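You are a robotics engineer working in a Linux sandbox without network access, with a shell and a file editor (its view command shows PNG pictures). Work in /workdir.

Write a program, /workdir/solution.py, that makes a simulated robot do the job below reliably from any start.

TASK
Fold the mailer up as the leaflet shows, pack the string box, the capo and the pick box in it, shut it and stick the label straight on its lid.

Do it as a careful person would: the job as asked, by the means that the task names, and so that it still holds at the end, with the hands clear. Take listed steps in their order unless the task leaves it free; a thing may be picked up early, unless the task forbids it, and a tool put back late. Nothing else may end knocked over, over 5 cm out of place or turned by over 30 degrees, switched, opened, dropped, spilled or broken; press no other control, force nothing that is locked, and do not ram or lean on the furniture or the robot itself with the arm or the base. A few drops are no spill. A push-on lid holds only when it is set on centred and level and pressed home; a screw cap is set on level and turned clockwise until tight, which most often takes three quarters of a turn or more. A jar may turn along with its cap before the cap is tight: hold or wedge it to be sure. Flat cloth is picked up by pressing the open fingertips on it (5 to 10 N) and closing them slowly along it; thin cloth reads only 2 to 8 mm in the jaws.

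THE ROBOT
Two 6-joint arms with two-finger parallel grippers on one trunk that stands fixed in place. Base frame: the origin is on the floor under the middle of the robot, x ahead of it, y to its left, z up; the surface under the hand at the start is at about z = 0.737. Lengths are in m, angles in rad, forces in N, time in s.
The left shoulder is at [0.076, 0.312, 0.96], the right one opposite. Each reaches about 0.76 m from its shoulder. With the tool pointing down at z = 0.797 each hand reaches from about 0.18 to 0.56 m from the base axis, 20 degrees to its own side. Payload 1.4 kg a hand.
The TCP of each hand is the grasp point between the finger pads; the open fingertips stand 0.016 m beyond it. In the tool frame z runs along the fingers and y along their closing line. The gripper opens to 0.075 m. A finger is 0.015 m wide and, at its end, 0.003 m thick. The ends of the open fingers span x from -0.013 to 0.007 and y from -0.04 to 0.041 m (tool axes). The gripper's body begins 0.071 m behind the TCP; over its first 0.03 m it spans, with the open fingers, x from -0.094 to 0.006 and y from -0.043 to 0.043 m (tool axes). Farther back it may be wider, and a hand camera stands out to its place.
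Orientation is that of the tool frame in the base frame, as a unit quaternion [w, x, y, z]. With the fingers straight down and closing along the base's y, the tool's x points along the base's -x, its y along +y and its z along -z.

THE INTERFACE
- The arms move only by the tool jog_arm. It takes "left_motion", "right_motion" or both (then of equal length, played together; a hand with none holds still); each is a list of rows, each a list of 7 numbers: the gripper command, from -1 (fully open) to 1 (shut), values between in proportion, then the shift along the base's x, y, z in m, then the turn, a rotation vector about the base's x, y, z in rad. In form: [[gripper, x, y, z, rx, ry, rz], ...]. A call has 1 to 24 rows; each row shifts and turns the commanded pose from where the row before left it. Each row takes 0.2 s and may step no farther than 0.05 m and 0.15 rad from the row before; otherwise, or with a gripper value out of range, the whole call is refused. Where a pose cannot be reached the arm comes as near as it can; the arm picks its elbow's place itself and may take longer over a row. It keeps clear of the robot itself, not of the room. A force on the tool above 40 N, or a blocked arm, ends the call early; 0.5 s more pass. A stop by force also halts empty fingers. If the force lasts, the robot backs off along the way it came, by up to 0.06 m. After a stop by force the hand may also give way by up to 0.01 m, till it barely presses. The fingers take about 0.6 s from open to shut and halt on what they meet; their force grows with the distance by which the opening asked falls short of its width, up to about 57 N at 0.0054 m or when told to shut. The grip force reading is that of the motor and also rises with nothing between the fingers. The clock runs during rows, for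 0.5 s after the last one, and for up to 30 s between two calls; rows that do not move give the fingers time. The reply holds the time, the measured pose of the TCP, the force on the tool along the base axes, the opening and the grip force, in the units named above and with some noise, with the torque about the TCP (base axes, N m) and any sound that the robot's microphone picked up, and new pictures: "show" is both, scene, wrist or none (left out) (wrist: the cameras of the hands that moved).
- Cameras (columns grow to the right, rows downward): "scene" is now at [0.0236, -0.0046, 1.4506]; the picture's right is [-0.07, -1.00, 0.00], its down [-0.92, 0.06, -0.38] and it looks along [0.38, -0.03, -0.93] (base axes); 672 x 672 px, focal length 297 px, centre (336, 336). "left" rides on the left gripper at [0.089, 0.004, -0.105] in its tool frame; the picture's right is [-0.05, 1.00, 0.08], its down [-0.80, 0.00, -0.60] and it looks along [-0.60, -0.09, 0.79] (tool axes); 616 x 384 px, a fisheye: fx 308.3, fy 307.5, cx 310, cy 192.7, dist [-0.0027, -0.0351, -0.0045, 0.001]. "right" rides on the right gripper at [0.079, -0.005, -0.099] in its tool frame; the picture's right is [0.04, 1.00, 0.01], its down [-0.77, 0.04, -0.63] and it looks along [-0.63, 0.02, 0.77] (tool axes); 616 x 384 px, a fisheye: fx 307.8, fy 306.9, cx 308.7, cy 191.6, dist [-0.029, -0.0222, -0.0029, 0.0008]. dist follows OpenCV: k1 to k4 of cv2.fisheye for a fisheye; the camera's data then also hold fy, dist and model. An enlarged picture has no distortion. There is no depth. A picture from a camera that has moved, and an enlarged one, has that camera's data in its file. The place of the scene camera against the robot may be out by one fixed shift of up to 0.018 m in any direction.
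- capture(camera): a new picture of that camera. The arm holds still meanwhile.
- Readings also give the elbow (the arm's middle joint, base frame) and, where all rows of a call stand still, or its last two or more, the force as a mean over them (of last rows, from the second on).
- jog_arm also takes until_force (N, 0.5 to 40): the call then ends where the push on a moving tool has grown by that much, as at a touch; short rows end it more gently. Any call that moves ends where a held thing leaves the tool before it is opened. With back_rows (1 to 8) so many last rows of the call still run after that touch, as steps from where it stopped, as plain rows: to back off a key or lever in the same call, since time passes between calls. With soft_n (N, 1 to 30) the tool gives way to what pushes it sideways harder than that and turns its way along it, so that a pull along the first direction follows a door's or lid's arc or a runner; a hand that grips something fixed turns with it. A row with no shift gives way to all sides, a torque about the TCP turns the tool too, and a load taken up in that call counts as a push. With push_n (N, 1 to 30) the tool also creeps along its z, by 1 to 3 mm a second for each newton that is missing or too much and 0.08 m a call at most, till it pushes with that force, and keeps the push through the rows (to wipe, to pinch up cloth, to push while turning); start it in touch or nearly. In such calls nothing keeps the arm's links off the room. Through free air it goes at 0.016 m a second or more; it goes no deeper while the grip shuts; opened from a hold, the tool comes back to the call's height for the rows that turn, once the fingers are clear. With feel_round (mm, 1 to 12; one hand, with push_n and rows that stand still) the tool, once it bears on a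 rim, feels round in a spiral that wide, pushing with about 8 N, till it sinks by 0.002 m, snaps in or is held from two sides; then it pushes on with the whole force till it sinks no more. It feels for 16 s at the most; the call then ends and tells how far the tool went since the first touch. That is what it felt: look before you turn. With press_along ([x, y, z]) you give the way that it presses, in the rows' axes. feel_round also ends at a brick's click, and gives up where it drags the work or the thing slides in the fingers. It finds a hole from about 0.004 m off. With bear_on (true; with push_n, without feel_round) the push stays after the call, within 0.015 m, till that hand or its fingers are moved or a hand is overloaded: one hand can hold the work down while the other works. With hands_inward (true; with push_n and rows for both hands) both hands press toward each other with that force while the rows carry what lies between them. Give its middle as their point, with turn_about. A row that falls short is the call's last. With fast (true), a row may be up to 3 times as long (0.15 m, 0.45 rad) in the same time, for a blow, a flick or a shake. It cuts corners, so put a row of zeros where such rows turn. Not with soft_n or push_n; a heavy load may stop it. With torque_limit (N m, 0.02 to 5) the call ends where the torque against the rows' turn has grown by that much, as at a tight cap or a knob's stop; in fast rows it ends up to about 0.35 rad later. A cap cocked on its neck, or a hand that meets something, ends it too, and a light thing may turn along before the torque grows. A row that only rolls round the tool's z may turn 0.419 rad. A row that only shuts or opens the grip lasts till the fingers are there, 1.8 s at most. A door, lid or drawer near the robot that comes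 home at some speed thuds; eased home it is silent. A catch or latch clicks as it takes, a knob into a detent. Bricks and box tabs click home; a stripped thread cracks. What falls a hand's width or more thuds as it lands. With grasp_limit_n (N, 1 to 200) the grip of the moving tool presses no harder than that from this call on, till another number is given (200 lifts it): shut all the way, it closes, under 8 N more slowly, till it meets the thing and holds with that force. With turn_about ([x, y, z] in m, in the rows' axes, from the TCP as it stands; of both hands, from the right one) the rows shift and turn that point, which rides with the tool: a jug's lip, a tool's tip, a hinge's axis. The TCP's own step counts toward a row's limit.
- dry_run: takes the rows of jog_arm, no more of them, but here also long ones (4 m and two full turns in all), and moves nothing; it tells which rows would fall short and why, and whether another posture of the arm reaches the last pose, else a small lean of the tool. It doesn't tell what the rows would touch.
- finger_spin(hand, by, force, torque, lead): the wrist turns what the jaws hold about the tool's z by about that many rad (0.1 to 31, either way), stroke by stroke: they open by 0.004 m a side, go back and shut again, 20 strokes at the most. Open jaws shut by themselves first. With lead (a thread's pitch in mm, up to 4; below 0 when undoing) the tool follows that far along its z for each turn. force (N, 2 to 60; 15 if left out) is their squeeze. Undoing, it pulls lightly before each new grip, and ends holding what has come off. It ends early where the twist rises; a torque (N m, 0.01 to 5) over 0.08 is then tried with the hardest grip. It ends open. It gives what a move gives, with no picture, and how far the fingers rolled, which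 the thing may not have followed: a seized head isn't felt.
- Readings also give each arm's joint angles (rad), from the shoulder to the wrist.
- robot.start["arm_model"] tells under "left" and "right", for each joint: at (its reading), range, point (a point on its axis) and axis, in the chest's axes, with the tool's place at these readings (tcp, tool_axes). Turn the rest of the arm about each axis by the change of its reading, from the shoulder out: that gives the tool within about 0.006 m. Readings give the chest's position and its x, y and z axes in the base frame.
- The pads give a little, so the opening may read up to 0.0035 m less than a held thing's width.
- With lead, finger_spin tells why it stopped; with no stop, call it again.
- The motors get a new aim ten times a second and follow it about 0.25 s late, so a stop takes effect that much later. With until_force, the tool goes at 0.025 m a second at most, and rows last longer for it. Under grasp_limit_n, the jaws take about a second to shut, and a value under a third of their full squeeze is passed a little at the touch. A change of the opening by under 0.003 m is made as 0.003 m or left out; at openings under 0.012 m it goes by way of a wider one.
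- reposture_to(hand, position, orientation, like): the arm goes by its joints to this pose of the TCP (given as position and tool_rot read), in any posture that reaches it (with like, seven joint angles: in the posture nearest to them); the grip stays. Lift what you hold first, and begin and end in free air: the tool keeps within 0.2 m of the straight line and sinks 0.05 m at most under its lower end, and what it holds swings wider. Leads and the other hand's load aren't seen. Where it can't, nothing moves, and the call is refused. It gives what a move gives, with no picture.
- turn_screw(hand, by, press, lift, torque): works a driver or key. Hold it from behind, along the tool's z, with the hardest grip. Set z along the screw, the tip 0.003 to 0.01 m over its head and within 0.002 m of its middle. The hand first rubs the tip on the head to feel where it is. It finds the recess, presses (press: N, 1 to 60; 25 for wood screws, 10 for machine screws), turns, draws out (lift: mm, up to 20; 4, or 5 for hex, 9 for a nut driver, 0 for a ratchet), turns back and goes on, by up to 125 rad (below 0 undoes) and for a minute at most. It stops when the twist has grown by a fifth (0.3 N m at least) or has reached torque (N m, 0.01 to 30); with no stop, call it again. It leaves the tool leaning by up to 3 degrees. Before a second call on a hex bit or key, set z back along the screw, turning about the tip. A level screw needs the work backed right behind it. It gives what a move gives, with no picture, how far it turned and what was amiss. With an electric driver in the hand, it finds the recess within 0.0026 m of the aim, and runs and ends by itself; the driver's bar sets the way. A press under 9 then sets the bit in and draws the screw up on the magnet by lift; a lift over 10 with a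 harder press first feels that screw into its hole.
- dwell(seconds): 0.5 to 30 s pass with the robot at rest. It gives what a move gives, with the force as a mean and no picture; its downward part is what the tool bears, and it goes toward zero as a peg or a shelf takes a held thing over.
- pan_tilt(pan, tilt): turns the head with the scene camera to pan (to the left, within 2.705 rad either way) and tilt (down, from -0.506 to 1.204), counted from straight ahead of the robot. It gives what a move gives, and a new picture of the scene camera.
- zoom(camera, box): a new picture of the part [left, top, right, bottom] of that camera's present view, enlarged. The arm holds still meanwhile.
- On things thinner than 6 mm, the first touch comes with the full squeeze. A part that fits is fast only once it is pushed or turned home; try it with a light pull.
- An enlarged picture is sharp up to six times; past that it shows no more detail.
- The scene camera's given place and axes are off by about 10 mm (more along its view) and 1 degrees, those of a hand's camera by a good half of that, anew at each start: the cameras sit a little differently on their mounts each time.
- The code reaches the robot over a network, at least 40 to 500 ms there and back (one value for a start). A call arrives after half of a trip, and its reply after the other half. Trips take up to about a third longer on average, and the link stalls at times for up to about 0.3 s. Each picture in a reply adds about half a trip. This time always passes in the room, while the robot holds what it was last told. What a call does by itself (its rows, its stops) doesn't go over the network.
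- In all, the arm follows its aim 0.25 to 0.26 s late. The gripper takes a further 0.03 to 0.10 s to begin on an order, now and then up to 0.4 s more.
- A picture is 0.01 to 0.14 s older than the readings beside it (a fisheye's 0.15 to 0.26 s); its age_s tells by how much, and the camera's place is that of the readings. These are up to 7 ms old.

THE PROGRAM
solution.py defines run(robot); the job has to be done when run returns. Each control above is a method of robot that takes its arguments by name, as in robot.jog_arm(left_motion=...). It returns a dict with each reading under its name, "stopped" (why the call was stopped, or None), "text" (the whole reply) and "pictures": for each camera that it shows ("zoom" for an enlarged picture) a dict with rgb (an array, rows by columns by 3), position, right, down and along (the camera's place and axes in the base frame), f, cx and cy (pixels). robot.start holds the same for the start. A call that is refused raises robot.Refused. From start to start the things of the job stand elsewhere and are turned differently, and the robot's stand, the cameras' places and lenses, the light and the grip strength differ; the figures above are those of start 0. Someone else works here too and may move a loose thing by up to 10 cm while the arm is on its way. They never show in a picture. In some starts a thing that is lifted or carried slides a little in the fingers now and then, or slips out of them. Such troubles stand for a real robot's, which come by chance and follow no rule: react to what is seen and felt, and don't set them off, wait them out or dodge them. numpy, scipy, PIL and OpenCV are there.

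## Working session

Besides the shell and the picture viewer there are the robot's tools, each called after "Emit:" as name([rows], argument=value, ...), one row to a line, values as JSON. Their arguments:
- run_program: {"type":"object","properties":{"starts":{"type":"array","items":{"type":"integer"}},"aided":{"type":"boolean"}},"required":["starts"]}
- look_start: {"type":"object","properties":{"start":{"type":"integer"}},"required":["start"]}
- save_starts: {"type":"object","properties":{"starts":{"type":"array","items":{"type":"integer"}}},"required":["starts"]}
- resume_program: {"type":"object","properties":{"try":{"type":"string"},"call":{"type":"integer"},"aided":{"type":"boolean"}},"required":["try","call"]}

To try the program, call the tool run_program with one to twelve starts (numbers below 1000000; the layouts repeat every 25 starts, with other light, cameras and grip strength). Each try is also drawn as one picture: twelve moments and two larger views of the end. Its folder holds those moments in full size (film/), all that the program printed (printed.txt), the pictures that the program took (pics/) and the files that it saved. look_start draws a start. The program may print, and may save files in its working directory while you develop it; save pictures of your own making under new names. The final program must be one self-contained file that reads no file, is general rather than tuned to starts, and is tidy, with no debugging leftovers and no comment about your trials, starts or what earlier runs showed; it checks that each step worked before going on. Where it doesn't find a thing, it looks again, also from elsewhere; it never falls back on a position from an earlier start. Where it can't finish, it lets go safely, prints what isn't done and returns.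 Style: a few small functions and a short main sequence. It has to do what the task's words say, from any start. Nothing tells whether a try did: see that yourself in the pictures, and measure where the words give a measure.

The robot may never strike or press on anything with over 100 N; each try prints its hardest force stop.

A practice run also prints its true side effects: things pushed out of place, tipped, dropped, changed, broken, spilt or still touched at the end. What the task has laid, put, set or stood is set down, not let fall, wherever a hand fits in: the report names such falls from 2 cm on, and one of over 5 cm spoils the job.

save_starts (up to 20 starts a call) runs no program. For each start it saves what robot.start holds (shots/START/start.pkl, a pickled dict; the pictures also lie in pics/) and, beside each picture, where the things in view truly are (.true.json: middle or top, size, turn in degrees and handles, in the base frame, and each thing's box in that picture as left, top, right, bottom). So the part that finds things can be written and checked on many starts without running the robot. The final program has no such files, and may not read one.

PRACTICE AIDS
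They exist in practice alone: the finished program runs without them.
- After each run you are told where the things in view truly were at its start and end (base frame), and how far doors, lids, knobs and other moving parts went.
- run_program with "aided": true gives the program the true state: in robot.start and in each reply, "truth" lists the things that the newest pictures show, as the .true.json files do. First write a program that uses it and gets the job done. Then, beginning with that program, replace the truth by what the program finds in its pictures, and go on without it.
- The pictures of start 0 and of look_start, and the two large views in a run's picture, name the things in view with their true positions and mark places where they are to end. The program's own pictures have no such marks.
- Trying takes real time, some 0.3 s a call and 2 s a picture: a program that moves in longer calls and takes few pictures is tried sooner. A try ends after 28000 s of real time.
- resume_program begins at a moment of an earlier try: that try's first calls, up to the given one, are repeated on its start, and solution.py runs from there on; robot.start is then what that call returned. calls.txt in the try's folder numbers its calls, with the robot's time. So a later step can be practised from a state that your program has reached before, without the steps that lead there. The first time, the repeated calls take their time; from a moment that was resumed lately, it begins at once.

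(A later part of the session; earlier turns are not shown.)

```bash
cd /workdir && for f in dev/x1.py dev/x11.py dev/x12.py dev/x13.py dev/x14.py dev/mock.py dev/vis.py dev/top.py; do echo "### $f"; cat $f; done; ls runs | tail -20
```

```text
### dev/x1.py
def run(robot):
    rig=Rig(robot); w=rig.world; m=things(rig)['mailer']; true_obstacles(rig)
    w.reset(w.BOX,[*m['centre'][:2],m['centre'][2]-.0014,0,0,rad(m['yaw'])],[.003,.003,.003,0,0,.02])
    park={'left':Pose(A([.26,.36,.93]),DOWN,OPEN),'right':Pose(A([.26,-.36,.93]),DOWN,OPEN)}
    rig.move({h:[park[h]] for h in HANDS}); rig.turn_head(0,1.15); true_obstacles(rig)
    v=rig.close_view(rig.at(0,80),.28); v.shift=w.search_turn(v); print('scene',w.see(v))
    for h,s in(('left',1),('right',-1)):
        views=[]; good=0
        for dx,dy,dz,az,tilt,roll in((.0,.03,.13,0,0,0),(.04,.1,.08,60,25,45),(.06,.0,.08,180,25,55),(.0,.08,.09,90,40,0),(-.04,.02,.08,0,10,-30),(.03,-.04,.08,120,40,-60),(-.02,.06,.08,90,10,-90),(.07,.05,.07,160,35,-100)):
            p=Pose(rig.at(0,0)+[dx,s*dy,dz],leaning([np.cos(rad(az)),s*np.sin(rad(az)),0],tilt,s*roll),OPEN)
            if rig.arms[h].slack(rig.arms[h].inverse(p.p,p.R))<.1: print('skip',h,az,tilt,roll); continue
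            rig.travel({h:p,**({'left':park['left']} if h=='right' and not views else {})}); v=rig.view(h)
            if not good: v.shift=w.search_turn(v)
            p0=rig.local(rig.pose(h)[0]); sh=w.see(v,(16,10,6,4,2.5,2) if good<4 else (8,5,3,2)); good+=sh>.55; views.append(v)
            print(h,round(sh,2),rig.local(rig.pose(h)[0])-p0)
        print(w.see_fingertips(views),np.degrees(w.x[w.OFFSET[h]]),w.x[w.MOUNT[h]]*1000)
    mark(rig,'cal')
### dev/x11.py
def run(robot):
    rig=restore(robot); w=rig.world; L,R=HANDS
    for wall in('back',):
        f=FORE[wall]; ear=wall[0]+'earL'
        way=set_to(rig,L,list(ear_handle_options(rig,L,wall)),[(abs(u-10)/30+(50-v)/20,u,f*v) for u in(-10,20,50,80) for v in(30,48)],12,[ear,wall,'outerL'],**{wall:54})
        way=relook(rig,L,way); prise(rig,L,way[:10]); rig.trim[L]*=0
        st(rig,L,[way[9].moved(rig.way(-1,0,1)*.015,force=np.zeros(3)),way[10]],.015,'off')
        st(rig,L,way[11:14],.01,'pinch',wait=3); st(rig,L,way[14:16],.008,'lift',turn=.08,wait=8)
        rig.move({L:[way[15].moved(gap=.04)]},wait=1); st(rig,L,way[16:18],.025,'out'); st(rig,L,way[18:]+[way[-1].moved(force=-2*UP)],.012,'flat',wait=5); let_up(rig,L,R)
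        look(rig); mark(rig,wall)
    way=set_to(rig,L,list(lid_sweep_options(rig,L,146)),[(abs(u)/30+abs(v+15)/15,u,v) for u in(0,20,40) for v in(-15,-25,-35)],13,['lid','wingL'],back=140)
    mark(rig,'pre'); rig.move({L:way[1:2]})
    tr(rig,L,way[2:-3],pic=False); rig.call('dwell',seconds=5); tr(rig,L,way[-4:-3],pic=False)
    rig.trim[L]*=0; rig.move({L:way[-3:]}); let_up(rig,R); look(rig); mark(rig,'up')
    way=set_to(rig,L,list(front_sweep_options(rig,L,140)),[(abs(u+20)/20+abs(v)/15,u,v) for u in(-20,0,20,40) for v in(0,15)],16,['front'],front=140)
    mark(rig,'pre2'); rig.move({L:way[1:2]})
    tr(rig,L,way[2:]); rig.call('dwell',seconds=5); tr(rig,L,way[-1:])
    rig.trim[L]*=0; rig.move({L:[above(p,0) for p in way[-2:-6:-1]]}); rig.shift(L,UP*.04); let_up(rig,R); look(rig); mark(rig,'walls')
### dev/x12.py
def run(robot):
    rig=restore(robot); w=rig.world; L,R=HANDS
    for wall in('front','back'):
        ear=wall[0]+'earL'; opts=list(ear_fold_options(rig,L,wall,135))
        if wall=='front': way=set_to(rig,L,opts,[(abs(u-40)/30,u,0) for u in(40,60,80)],12,[ear])
        else: way=rig.best({L:opts},{L:w.card([ear])})[L]; rig.travel({L:way[0]})
        st(rig,L,way[1:2],.015); st(rig,L,way[2:6],.015); st(rig,L,way[6:-1],.015,wait=10); st(rig,L,way[-1:],.02); look(rig)
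    mark(rig,'ears')
    top=Hinge(rig,'topL',0); out=Hinge(rig,'outerL',0)
    way=prise_way(out,114.6,20,0,-1,4)
    rig.travel({L:way[0]}); way=relook(rig,L,way); top=Hinge(rig,'topL',0); rig.move({L:way[:2]}); rig.settle(L,within=.0012); st(rig,L,way[2:6],.004); mark(rig,'grip')
    for p in way[6:]: st(rig,L,[p],.008)
    out=Hinge(rig,'outerL',0); top.point=out.at(55,10)
    for a in(45,60,75): st(rig,L,prise_way(top,59.6,a,0,-1,3.5)[-1:],.008,a)
    st(rig,L,[rig.goal[L].moved(rig.way(-1,0,1)*.03,force=np.zeros(3))],.02); mark(rig,'prised')
### dev/x13.py
def run(robot):
    rig=restore(robot); w=rig.world; L,R=HANDS
    top=Hinge(rig,'topL',0); out=Hinge(rig,'outerL',0); top.point=out.at(55,7)
    st(rig,L,[prise_way(top,59.6,a,0,-1,3.5)[-1] for a in(5,20,35,50,65,80)],.008)
    st(rig,L,[prise_way(top,59.6,a,0,-1,2.5)[-1] for a in(95,)],.008); rig.trim[L]*=0
    T_=top.tool(78,0,-1)
    st(rig,L,[top.pushing(75,80,T_,.05,0),top.pushing(75,40,T_,.02,0),top.pushing(66,15,T_,0,0)],.02,'off')
    for a in(45,75,100,120,140,155,168):
        top.point=out.at(55,np.interp(a,(90,150),(7,0))); st(rig,L,[top.pushing(59.6,a,T_,0,16).moved(force=1.5*top.along(a+90))],.012,a)
    rig.call('dwell',seconds=4); st(rig,L,[top.pushing(59.6,a,T_,0,16) for a in(150,120,90,60)],.02,'off'); mark(rig,'crease')
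    T_=top.tool(55,0,-1)
    st(rig,L,[out.pushing(85,0,T_,OPEN,0).moved(UP*.04),out.pushing(70,0,T_,OPEN,0).moved(UP*.002)],.02,'down')
    for a in(0,8,20,40,60,80,92): st(rig,L,[out.pushing(58,a,T_,OPEN,np.interp(a,(0,20),(0,14))).moved(force=2*out.along(a+90)-2*out.along(a)*(a<30))],.008,a)
    mark(rig,'raised')
### dev/x14.py
def run(robot):
    rig=restore(robot); w=rig.world; L,R=HANDS
    out=Hinge(rig,'outerL',0)
    tr(rig,L,[out.pushing(56,a,out.tool(d,0,-1),OPEN,14).moved(force=3.5*out.along(a+90)) for a,d in((35,52),(55,46),(72,40),(84,38),(92,38))],.01)
    mark(rig,'raised')
    for d,g,o in((38,.036,14),(55,.036,14),(70,.036,16),(82,.036,20),(90,.036,28),(90,.032,36),(90,.026,40),(90,.02,40),(90,.012,40),(90,.0,40)):
        st(rig,L,[out.pushing(56,90,out.tool(d,0,-1),max(g,.0094),o).moved(gap=g,force=2*out.along(180))],.008,(d,g),wait=1); print(rig.now.get('sound',''),end='')
        if d==82: rig.trim[L]*=0
    st(rig,L,[rig.goal[L].moved(gap=.03)],wait=3); st(rig,L,[above(rig.goal[L],.07)],.02); look(rig); mark(rig,'rolled')
### dev/mock.py
"""kinematic stand-in for the robot: catches crashes and out-of-reach rows"""
import sys,pickle,json,runpy,os,numpy as np
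sys.path.insert(0,'/workdir/dev')
from base import *
class Refused(Exception): pass
class Mock:
    Refused=Refused
    def __init__(s,n):
        s.start=pickle.load(open(f'/workdir/shots/{n}/start.pkl','rb'))
        T={}
        for c in['scene','left','right']:
            for t in json.load(open(f'/workdir/shots/{n}/pics/000_{c}.true.json'))['things']: T[t['name']]=t
        s.start['truth']=list(T.values()); s.r=dict(s.start); s.k={h:Kin(s.start,h) for h in('left','right')}; s.n=0; s.t=0
        s.c={h:(A(s.r[h+'_position']),quat(s.r[h+'_tool_rot'])) for h in s.k}
    def resume(s,d):
        s.r.update(d['now']); s.start=dict(s.r); s.c={h:(p-R@A([-.002,0,.016]),R) for h,(p,R) in d['sent'].items()}
    def reply(s,text=''):
        s.n+=1; r=dict(s.r); r['text']=text; r['stopped']=None; r['t']=s.t; r['pictures']=dict(s.start['pictures'],zoom=s.start['pictures']['scene']); return r
    def jog_arm(s,left_motion=None,right_motion=None,**k):
        text=[]
        for h,rows in(('left',left_motion),('right',right_motion)):
            if rows is None: continue
            assert 1<=len(rows)<=24
            p,R=s.c[h]; q=A(s.r[h+'_joint angles'])[J]; bad=None
            for i,row in enumerate(rows):
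                row=A(row); assert abs(row[0])<=1 and np.linalg.norm(row[1:4])<=.05 and np.linalg.norm(row[4:])<=.15,row
                p=p+row[1:4]; R=rotv(row[4:])@R; q,e=s.k[h].ik(p,R,q,.02)
                if e>1e-3:
                    bad=bad or f'{h} hand out of reach row {i} q {np.round(q,2)} e {e:.3f}'; p,R=s.k[h].fk(q)[:2]
            if bad: text.append(bad)
            s.c[h]=(p,R); qq=np.zeros(7); qq[J]=q; s.r[h+'_joint angles']=list(qq); s.r[h+'_position']=list(p); x=Rot.from_matrix(R).as_quat(); s.r[h+'_tool_rot']=[x[3],*x[:3]]
            s.r[h+'_finger_gap']=.075*(1-rows[-1][0])/2
        s.t+=.2*len(left_motion or right_motion)+.5
        return s.reply('\n'.join(text))
    def __getattr__(s,n): return lambda **k:s.reply()
if __name__=='__main__':
    os.makedirs('/tmp/mock',exist_ok=True); os.chdir('/tmp/mock')
    sys.tracebacklimit=3; import traceback; sys.excepthook=lambda t,v,b:print("ERROR",repr(v),[(f.name,f.lineno) for f in traceback.extract_tb(b)][1:])
    m=Mock(int(sys.argv[1])); runpy.run_path('/workdir/solution.py')['run'](m); print('mock calls',m.n,'t',m.t)
### dev/vis.py
import cv2
from scipy.ndimage import map_coordinates
CARD=.0028
def mirror(half): return half+[(-u,v) for u,v in half[::-1]]
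# name: parent, a point of the crease, its axis, outline (mm, flat blank; u to the right, v toward the lid)
PANELS={'floor':(None,(0,0),(1,0),mirror([(98.4,-61.4),(98.4,61.4)])),
 'front':('floor',(0,-61.4),(-1,0),mirror([(0,-106),(7.4,-109),(10.5,-116.4),(95,-116.4),(95,-61.4)])),
 'back':('floor',(0,61.4),(1,0),mirror([(95,61.4),(95,116.5)])),
 'lid':('back',(0,116.5),(1,0),mirror([(87,116.5),(87,236)])),
 'tuck':('lid',(0,236),(1,0),mirror([(82.5,236),(82.5,262),(80,273),(72,281.5),(61,284)]))}
for k,sg in(('R',1),('L',-1)):
    for n,par,u0,poly in(('fear','front',95,[(95,-64),(95,-114),(128,-111),(153,-98),(153,-67),(150,-64)]),
        ('bear','back',95,[(95,64),(150,64),(153,67),(153,98),(128,111),(95,114)]),
        ('outer','floor',98.4,[(98.4,-62),(153.4,-62),(153.4,62),(98.4,62)]),
        ('top','outer'+k,153.4,[(153.4,-58.5),(160,-58.3),(160,58.3),(153.4,58.5)]),
        ('inner','top'+k,160,[(160,-58.3),(214,-55.5),(214,55.5),(160,58.3)]),
        ('wing','lid',87,[(87,118),(99,123),(111,134),(123,151),(133.5,170),(133.5,212),(87,228)])):
        PANELS[n+k]=(par,(sg*u0,0),(0,-sg),[(sg*u,v) for u,v in poly][::sg])
SLOTS=[[(su*u,sv*v) for u,v in((89.5,19),(89.5,45),(94,45),(94,19))][::su*sv] for su in(1,-1) for sv in(1,-1)]
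def mm3(p): p=A(p,float); return np.c_[p/1000,np.full(len(p),CARD/2)]
def place_panels(ang):
    out={'floor':(np.eye(3),np.zeros(3))}
    for n,(par,pt,ax,_) in PANELS.items():
        if par:
            R,t=out[par]; r=rotv(A([*ax,0.])*ang.get(n,0)); c=mm3([pt])[0]; out[n]=(R@r,t+R@(c-r@c))
    return out
def outline(step=5):
    rows=[]
    flat=[A(p[3],np.float32) for p in PANELS.values()]
    for n,poly in[(n,p[3]) for n,p in PANELS.items()]+[('floor',s) for s in SLOTS]:
        poly=A(poly,float)
        for a,b in zip(poly,np.roll(poly,-1,0)):
            L=np.linalg.norm(b-a)
            if L<7: continue
            d=(b-a)/L; nr=A([d[1],-d[0]]); k=max(1,int((L-4)/step))
            for s in 2+(L-4)*(np.arange(k)+.5)/k:
                p=a+d*s; slot=len(poly)==4 and n=='floor' and L<30
                covered=not slot and any(cv2.pointPolygonTest(f,tuple(p+nr*4),False)>=0 for f in flat)
                rows.append((n,p,d,nr,covered))
    return rows
class Cam:
    def __init__(s,p):
        s.p=A(p['position'],float); s.R=Rot.from_matrix(A([p['right'],p['down'],p['along']]).T).as_matrix()
        s.f=A([p['f'],p.get('fy',p['f'])]); s.c=A([p['cx'],p['cy']])-.5; s.k=p.get('dist'); s.rgb=p['rgb']
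    def px(s,d):
        xy=d[...,:2]
        if s.k is None: return s.c+s.f*xy/d[...,2:]
        r=np.linalg.norm(xy,axis=-1,keepdims=True)+1e-12; t=np.arctan2(r,d[...,2:])
        return s.c+s.f*xy/r*t*np.polyval([*s.k[::-1],1],t*t)
    def project(s,X): return s.px((X-s.p)@s.R)
    def ray(s,uv):
        xy=(A(uv,float)-s.c)/s.f
        if s.k is None: return np.concatenate([xy,np.ones_like(xy[...,:1])],-1)@s.R.T
        r=np.linalg.norm(xy,axis=-1,keepdims=True)+1e-12; t=r.copy()
        for _ in range(8): t=r/np.polyval([*s.k[::-1],1],t*t)
        return np.concatenate([xy/r*np.sin(t),np.cos(t)],-1)@s.R.T
def sample(im,uv): return map_coordinates(im,[uv[...,1],uv[...,0]],order=1,mode='nearest')
def brownness(rgb):
    f=cv2.GaussianBlur(rgb.astype(np.float32),(0,0),.7)+8
    return np.log(f[...,0]/f[...,2])
### dev/top.py
exec(open('/workdir/dev/lib.py').read())
tiles=[]
for n in eval(sys.argv[1]):
    st=pickle.load(open(f'shots/{n}/start.pkl','rb')); T={}
    for c in['scene','left','right']:
        for t in json.load(open(f'shots/{n}/pics/000_{c}.true.json'))['things']: T[t['name']]=t
    f=f'runs/006_start{n}/pics/002_scene.png'
    cam=Camera(loadpic(f) if os.path.exists(f) else st['pictures']['scene']); z=T['mailer']['centre'][2] if 'mailer' in T else .74
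    s=float(sys.argv[2]); xs=np.arange(1.0,.15,-s); ys=np.arange(.75,-.65,-s)
    X=np.stack([*np.meshgrid(xs,ys,indexing='ij'),np.full((len(xs),len(ys)),z)],-1); uv=cam.project(X).astype(np.float32)
    im=cv2.remap(cam.rgb,uv[...,0],uv[...,1],cv2.INTER_LINEAR); px=lambda p:(int((.75-p[1])/s),int((1-p[0])/s))
    for x in(.3,.5,.7): cv2.line(im,px((x,.75)),px((x,-.65)),(0,255,255),1)
    for y in(-.3,0,.3): cv2.line(im,px((1,y)),px((.15,y)),(0,255,255),1)
    if 'label' in T:
        t=T['label']; R=rot([0,0,rad(t['yaw'])]); c=A(t['centre'])+R@[0,.038,0]
        cv2.polylines(im,[A([px(c+R@[a*.06,b*.059,0]) for a,b in((1,1),(1,-1),(-1,-1),(-1,1))])],True,(255,0,0),1)
    cv2.putText(im,str(n),(3,18),0,.7,(255,255,0),2); tiles.append(im)
c=int(sys.argv[3])
while len(tiles)%c: tiles.append(tiles[0]*0)
Image.fromarray(np.vstack([np.hstack(tiles[i:i+c]) for i in range(0,len(tiles),c)])).save('/tmp/a.png')
027_start13
028_start13
029_start13
030_start13
031_start13
032_start13
033_start13
034_start13
035_start13
036_start13
037_start13
038_start13
039_start13
040_start13
041_start13
042_start13
043_start13
044_start13
045_start13
046_start13
```

View /workdir/start0/pics/000_scene.png

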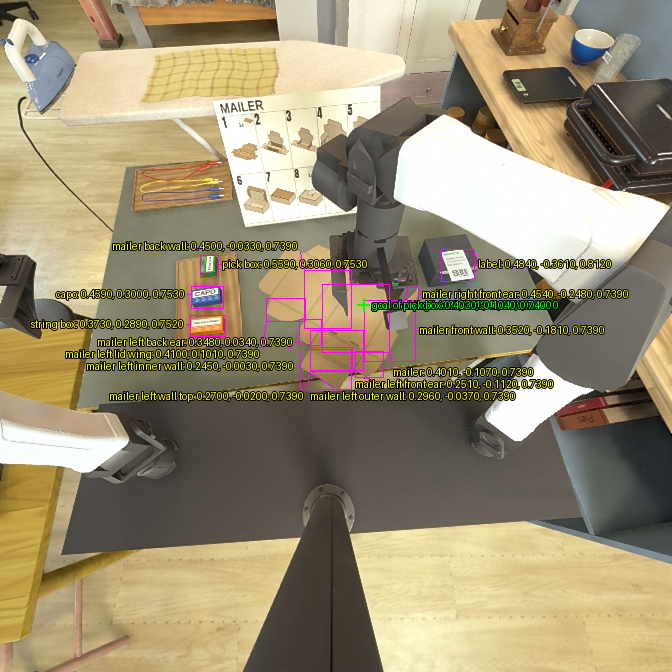

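```bash
cd /workdir && python3 m.py 046 500 3 'film/*' && ls runs/046*/ runs/046*/film
```

```text
runs/046_start13 12 (1500, 1248)
runs/046_start13/:
calls.txt
film
film.png
mark_raised.pkl
mark_rolled.pkl
ov_235_s.png
pics
printed.txt
solution.py

runs/046_start13/film:
00_274s.png
01_274s.png
02_292s.png
03_292s.png
04_292s.png
05_292s.png
06_308s.png
07_308s.png
08_308s.png
09_308s.png
10_321s.png
11_321s.png
```

View /tmp/a.png

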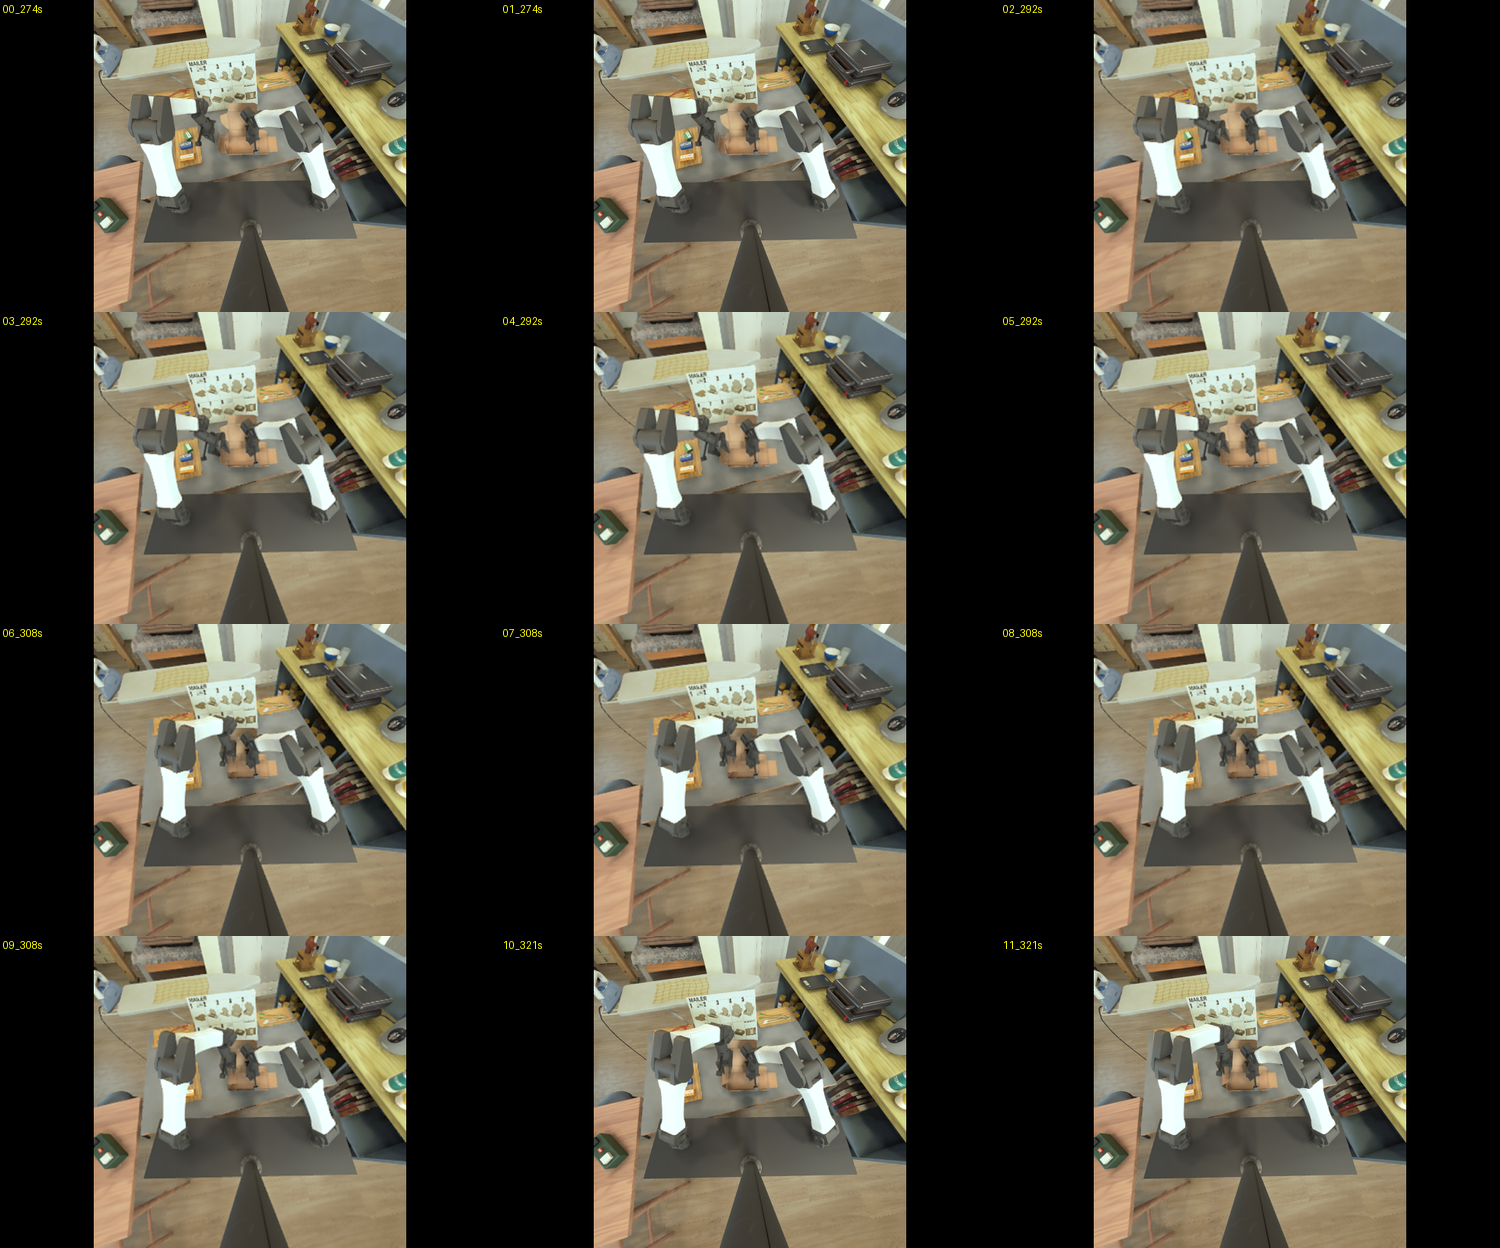

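```bash
cd /workdir && cat runs/046_start13/printed.txt | head -60; python3 -c "
import json
t=json.load(open('shots/13/pics/000_scene.true.json'))
for k,v in t.items():
    if k!='things': print(k,v)
for x in t['things'][:6]: print(x)
"
```

```text
 [-99  -1  50] e [-8  1 -5] F [-0.4 -0.2 -0.8] lag [4 3 9] g74.9  202  box [428  37 751] yaw -90 tilt 0 back=68 bearL=72 fearL=72 front=56 outerL=44 topL=82
 [-97  -1  58] e [0 1 3] F [-0.6  1.2 -2.4] lag [ 7  1 12] g74.9  204  box [428  36 751] yaw -90 tilt 0 outerL=51
 [-92  -1  67] e [4 1 3] F [-1.6  0.5 -1.5] lag [10  1 11] g74.9  206   bearL=78 fearL=84 outerL=64 topL=80
 [-85   0  70] e [4 0 2] F [-2.4 -1.  -0.3] lag [12  0 10] g74.9  208   bearL=84 fearL=93 outerL=75 topL=75
 [-77   0  71] e [2 0 2] F [-4.2 -1.1  1.3] lag [12 -1  9] g74.9  210   bearL=99 fearL=102 outerL=86 topL=66
mark raised 210 t 299.2
(38, 0.036) [-83   1  70] F [-2 -2  3] lag [ 2 -1 -6] g35.8  212  box [429  36 751] yaw -90 tilt 0 back=70 bearL=109 fearL=110 outerL=94 topL=57
(55, 0.036) [-79   1  67] F [-2 -1  4] lag [ 4  0 -6] g35.8  214   
(70, 0.036) [-74   2  63] F [-3 -2  2] lag [ 3  1 -8] g35.8  216   bearL=116 fearL=117 innerL=5 outerL=97
(82, 0.036) [-74   2  63] F [-3 -3  8] lag [  5   1 -17] g35.8  218   back=73 bearL=119 fearL=120 innerL=10
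(90, 0.036) [-73   2  64] F [-2 -1 11] lag [  3   0 -33] g35.8  220   fearL=122 front=57 innerL=14
(90, 0.032) [-71   2  62] F [-2  0 12] lag [ -1   0 -39] g31.7  222   bearL=122 fearL=124 innerL=15
(90, 0.026) [-68   2  60] F [-2  0 16] lag [ -7  -1 -41] g25.6  224   fearL=126 innerL=17
(90, 0.02) [-66   3  60] F [-1  0 15] lag [-12  -1 -41] g19.8  226   bearL=124 topL=59
(90, 0.012) [-66   3  60] F [ 1 -1 14] lag [-16  -2 -41] g12.5  228   back=74 fearL=128 innerL=13 topL=63
(90, 0.0) [-66   4  59] F [ 1 -3 13] lag [-17  -3 -40] g0.0  230   bearL=127 front=59 innerL=10 topL=66
 [-53   4  62] F [ 3 -1 13] lag [-30  -4 -43] g29.4  232   bearL=126 topL=68
 [-93  -1  85] F [ 0  0 -1] lag [-2  1  3] g30.1  234   back=72 bearL=75 fearL=78 front=54 innerL=5 outerL=56 topL=79
  235   
      seen 0.72 [426.8  31.3 751.2] -91.7
mark rolled 235 t 319.8
time_s 0.0
{'name': 'mailer', 'centre': [0.399, 0.083, 0.751], 'size': [0.196, 0.123, 0.003], 'yaw': -89.0, 'tilt': 0, 'foot_top_z': [0.75, 0.753], 'box': [287, 331, 356, 372]}
{'name': 'string box', 'centre': [0.335, 0.376, 0.764], 'size': [0.087, 0.043, 0.019], 'yaw': -79.0, 'tilt': 0, 'foot_top_z': [0.754, 0.773], 'box': [201, 351, 236, 370]}
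{'name': 'mailer inside', 'top': [0.403, 0.083, 0.753], 'size': [0.152, 0.096], 'yaw': -89.0}
{'name': 'capo', 'centre': [0.419, 0.398, 0.765], 'size': [0.071, 0.04, 0.022], 'yaw': -76.0, 'tilt': 0, 'foot_top_z': [0.754, 0.776], 'box': [207, 326, 233, 344]}
{'name': 'pick box', 'centre': [0.491, 0.401, 0.765], 'size': [0.059, 0.04, 0.022], 'yaw': -145.0, 'tilt': 0, 'foot_top_z': [0.754, 0.776], 'box': [216, 307, 236, 326]}
{'name': 'label', 'centre': [0.572, -0.274, 0.825], 'size': [0.06, 0.09, 0.0], 'yaw': -74.0, 'tilt': 0, 'foot_top_z': [0.824, 0.825]}
```

```bash
cd /workdir && cut -c1-170 runs/042_start13/printed.txt; nproc
```

```text
  plan cost 1.0 room 19 1.4s l d0.0 [-134   82   25] tilt 6@-180 cam@-90 | r d0.6 [20 48 23] tilt 15@-60 cam@-121
  relook 0.94 [2.8 0.2 0.3]
off [-136.4   88.2   51.4] F [-0.1 -0.9  0.1] lag [ 0 -1 -2] [0 0 0] g69.8    65  box [427  36 751] yaw -89 tilt 0 bearL=18 front=16
pinch [-109.7   87.    26.3] F [ 0.1 -1.6  1.2] lag [ 1  0 -4] [0 0 0] g2.2    67  box [427  36 751] yaw -89 tilt 0 bearL=55 front=16
lift [-110.5   55.5   38.5] F [-2.6 -2.5  3.9] lag [ 2  4 -4] [1 1 0] g2.2    69  box [427  36 751] yaw -89 tilt 0 bearL=55 back=51 front=16 fearL=9
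out [-128.3   57.5   72.8] F [-0.6  1.7  0.3] lag [ 0  0 -3] [0 0 0] g0.0    72  box [427  36 751] yaw -89 tilt 0 back=21 bearL=29 front=16
flat [-137.5   68.3    5.3] F [ 0.6 -0.3  2.1] lag [-2 -2 -8] [-1  1  0] g0.0    74  box [427  36 751] yaw -89 tilt 0 bearL=-1 back=19 front=16
    76  box [427  36 751] yaw -89 tilt 0 bearL=9 back=18 front=16
      seen 0.68 [422.5  31.6 751.2] -90.0
mark back 76 t 130.1
  plan cost 22.6 room 4 0.6s l d3.1 [-160  195   42] tilt 54@-161 cam@-78 | r d3.1 [  0 -25  23] tilt 55@-90 cam@-0
  why l 0 cost 3.3 d3.1 slack 184@4/4 table 7@2/2 robot 19@0/28 card 39@2/26 | [-99  80 120] tilt 72@-174 cam@-85 > [-154   80  120] tilt 72@-174 cam@-85
  why r 0 cost 18.8 d3.1 slack 715@0/4 table 5@1/2 robot 4@1/39 card -3@1/21 | [  0 -25   3] tilt 55@-90 cam@-0 > [  0 -25   3] tilt 55@-90 cam@-0
mark pre 78 t 138.9
 [-114  194    4] e [1 1 1] F [-0.3  3.  -0.9] lag [1 1 1] g0.0    81  box [427  36 751] yaw -89 tilt 0 front=16 bearL=9 back=18 fearL=9
 [-113  186   34] e [1 2 7] F [ 0.3 -0.   0.1] lag [1 3 8] g0.0    83  box [427  36 751] yaw -89 tilt 0 wingL=2 front=16 bearL=9 back=25 fearL=9
 [-109  170   70] e [ 0 -3  7] F [-0.6  3.2 -2.5] lag [ 1  0 14] g0.0    85  box [427  36 751] yaw -89 tilt 0 wingL=7 front=16 bearL=9 back=36 lid=3 fearL=9
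 [-109  143   95] e [3 1 4] F [-1.3  3.9 -1.1] lag [ 4  1 17] g0.0    87  box [427  36 751] yaw -89 tilt 0 wingL=12 front=16 bearL=9 back=50 lid=6 fearL=9
 [-108  118  111] e [ 6 -4  3] F [-2.6  4.6 -1.4] lag [ 9 -2 19] g0.0    89  box [427  36 751] yaw -89 tilt 0 wingL=15 front=16 bearL=9 back=62 lid=6 fearL=9
 [-96  81 130] e [ -3  -2 -10] F [ 1.3  0.2 -0.9] lag [ 5 -3  8] g0.0    91  box [427  35 751] yaw -89 tilt 0 wingL=9 front=16 back=81 bearL=9 lid=7 fearL=9
 [-94  49 126] e [ -2  -1 -10] F [-2.5  4.  -0.8] lag [ 4 -4  0] g0.0    93  box [427  35 751] yaw -89 tilt 0 wingL=5 front=16 back=96 bearL=9 lid=7 fearL=9
 [-94  20 112] e [-2 -2 -4] F [-0.5  2.2  0.4] lag [ 2 -6 -2] g0.0    95  box [427  35 752] yaw -89 tilt 0 wingL=5 front=16 back=110 bearL=8 lid=8 outerL=-2 topL=1 fearL=
 [-94 -12  93] e [-2  3  0] F [ 0.7  1.6 -0.4] lag [ 0 -3 -1] g0.0    97  box [426  36 751] yaw -89 tilt 0 wingL=5 front=16 lid=8 back=128 topL=1 fearL=9
 [-94 -25  78] e [-2 -5 -7] F [-0.6  2.7  2.5] lag [-1 -9 -8] g0.0    99  box [426  36 751] yaw -89 tilt 0 wingL=5 front=16 lid=11 back=136 fearL=9 bearL=-3 topL=1
 [-96 -29  73] e [ 0 -1 -2] F [ 0.7 -0.1  2.8] lag [-1 -9 -9] g0.0    102  box [426  36 751] yaw -89 tilt 0 wingL=6 front=16 lid=12 back=138 fearL=9 topL=1 bearL=-7
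    105  box [426  36 751] yaw -89 tilt 0 front=16 wingL=3 back=78 bearL=4 fearL=9 topL=1 lid=1
      seen 0.80 [422.8  31.1 751.2] -89.9
mark up 105 t 167.9
  plan cost 5.2 room 19 1.1s l d2.4 [ -62 -102   57] tilt 40@-141 cam@165 | r d1.7 [ 0  0 23] tilt 30@-30 cam@-94
mark pre2 108 t 178.9
 [ -61 -101   14] e [-1 11 -1] F [ -7.4 -12.1  21.7] lag [-1 11 -2] g40.0    111  box [426  36 751] yaw -89 tilt 0 fearL=9 back=78 front=16 lid=1 bearR=-1 topL=1 bearL=4
 [-59 -81  21] e [-3 -4  3] F [-1.7 -4.6  1.4] lag [ 7 30 24] g40.3    113  box [428  35 751] yaw -89 tilt 0 fearL=9 front=31 back=78 topL=1 lid=1 bearR=-1 bearL=4
 [-63 -72  34] e [ 1 -4  0] F [ 1.6 -2.9 -3.2] lag [ 7 29 23] g40.3    115  box [429  36 751] yaw -90 tilt 0 fearL=9 back=77 front=46 topL=1 lid=1 bearR=-1 bearL=4
 [-63 -67  41] e [1 1 0] F [-0.2 -3.3 -1.9] lag [ 6 33 20] g40.3    117  box [429  36 751] yaw -90 tilt 0 fearL=9 front=56 back=77 topL=1 lid=1 bearR=-1 bearL=4
 [-64 -53  46] e [ 2  1 -2] F [ 0.9 -4.2 -2.5] lag [ 5 34 15] g40.3    119  box [429  36 751] yaw -90 tilt 0 fearL=9 front=72 back=77 topL=1 lid=1 bearR=-1 bearL=4
 [-63 -40  46] e [-7 -1 -3] F [ 0.6 -4.1 -0.8] lag [-5 31  7] g40.3    121  box [429  36 751] yaw -90 tilt 0 front=87 fearL=9 back=77 topL=1 bearL=4 lid=1 bearR=-1 wingL=
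 [-69 -34  40] e [-1  4  0] F [ 0.9 -5.9  1.7] lag [-6 33  2] g40.3    123  box [429  36 751] yaw -90 tilt 0 fearL=9 front=94 back=77 topL=1 bearL=4 lid=1 bearR=-1 wingL=
 [-71 -30  35] e [ 1 10  0] F [ 1.9 -4.5  1.1] lag [-7 37 -2] g40.3    125  box [429  36 751] yaw -90 tilt 0 fearL=9 front=100 back=77 topL=1 bearL=4 lid=1 bearR=-1 wingL
 [-73 -30  26] e [ 3 19  2] F [ 0.6 -6.4  3.5] lag [-6 47 -4] g40.6    127  box [429  36 751] yaw -90 tilt 0 fearL=9 front=102 back=77 topL=1 bearL=4 lid=1 bearR=-1 wingL
 [-73 -28  25] e [ 3 17  3] F [ 0.4 -6.5  3. ] lag [-5 60 -2] g40.6    130  box [429  36 751] yaw -90 tilt 0 fearL=8 front=104 back=77 topL=1 bearL=4 lid=1 bearR=-1 wingL
    134  box [429  36 751] yaw -90 tilt 0 front=60 back=77 fearL=9 lid=1 bearR=-1 topL=1 wingL=3 bearL=4
      seen 0.80 [424.5  31.1 751.2] -91.2
mark walls 134 t 204.6
2
```

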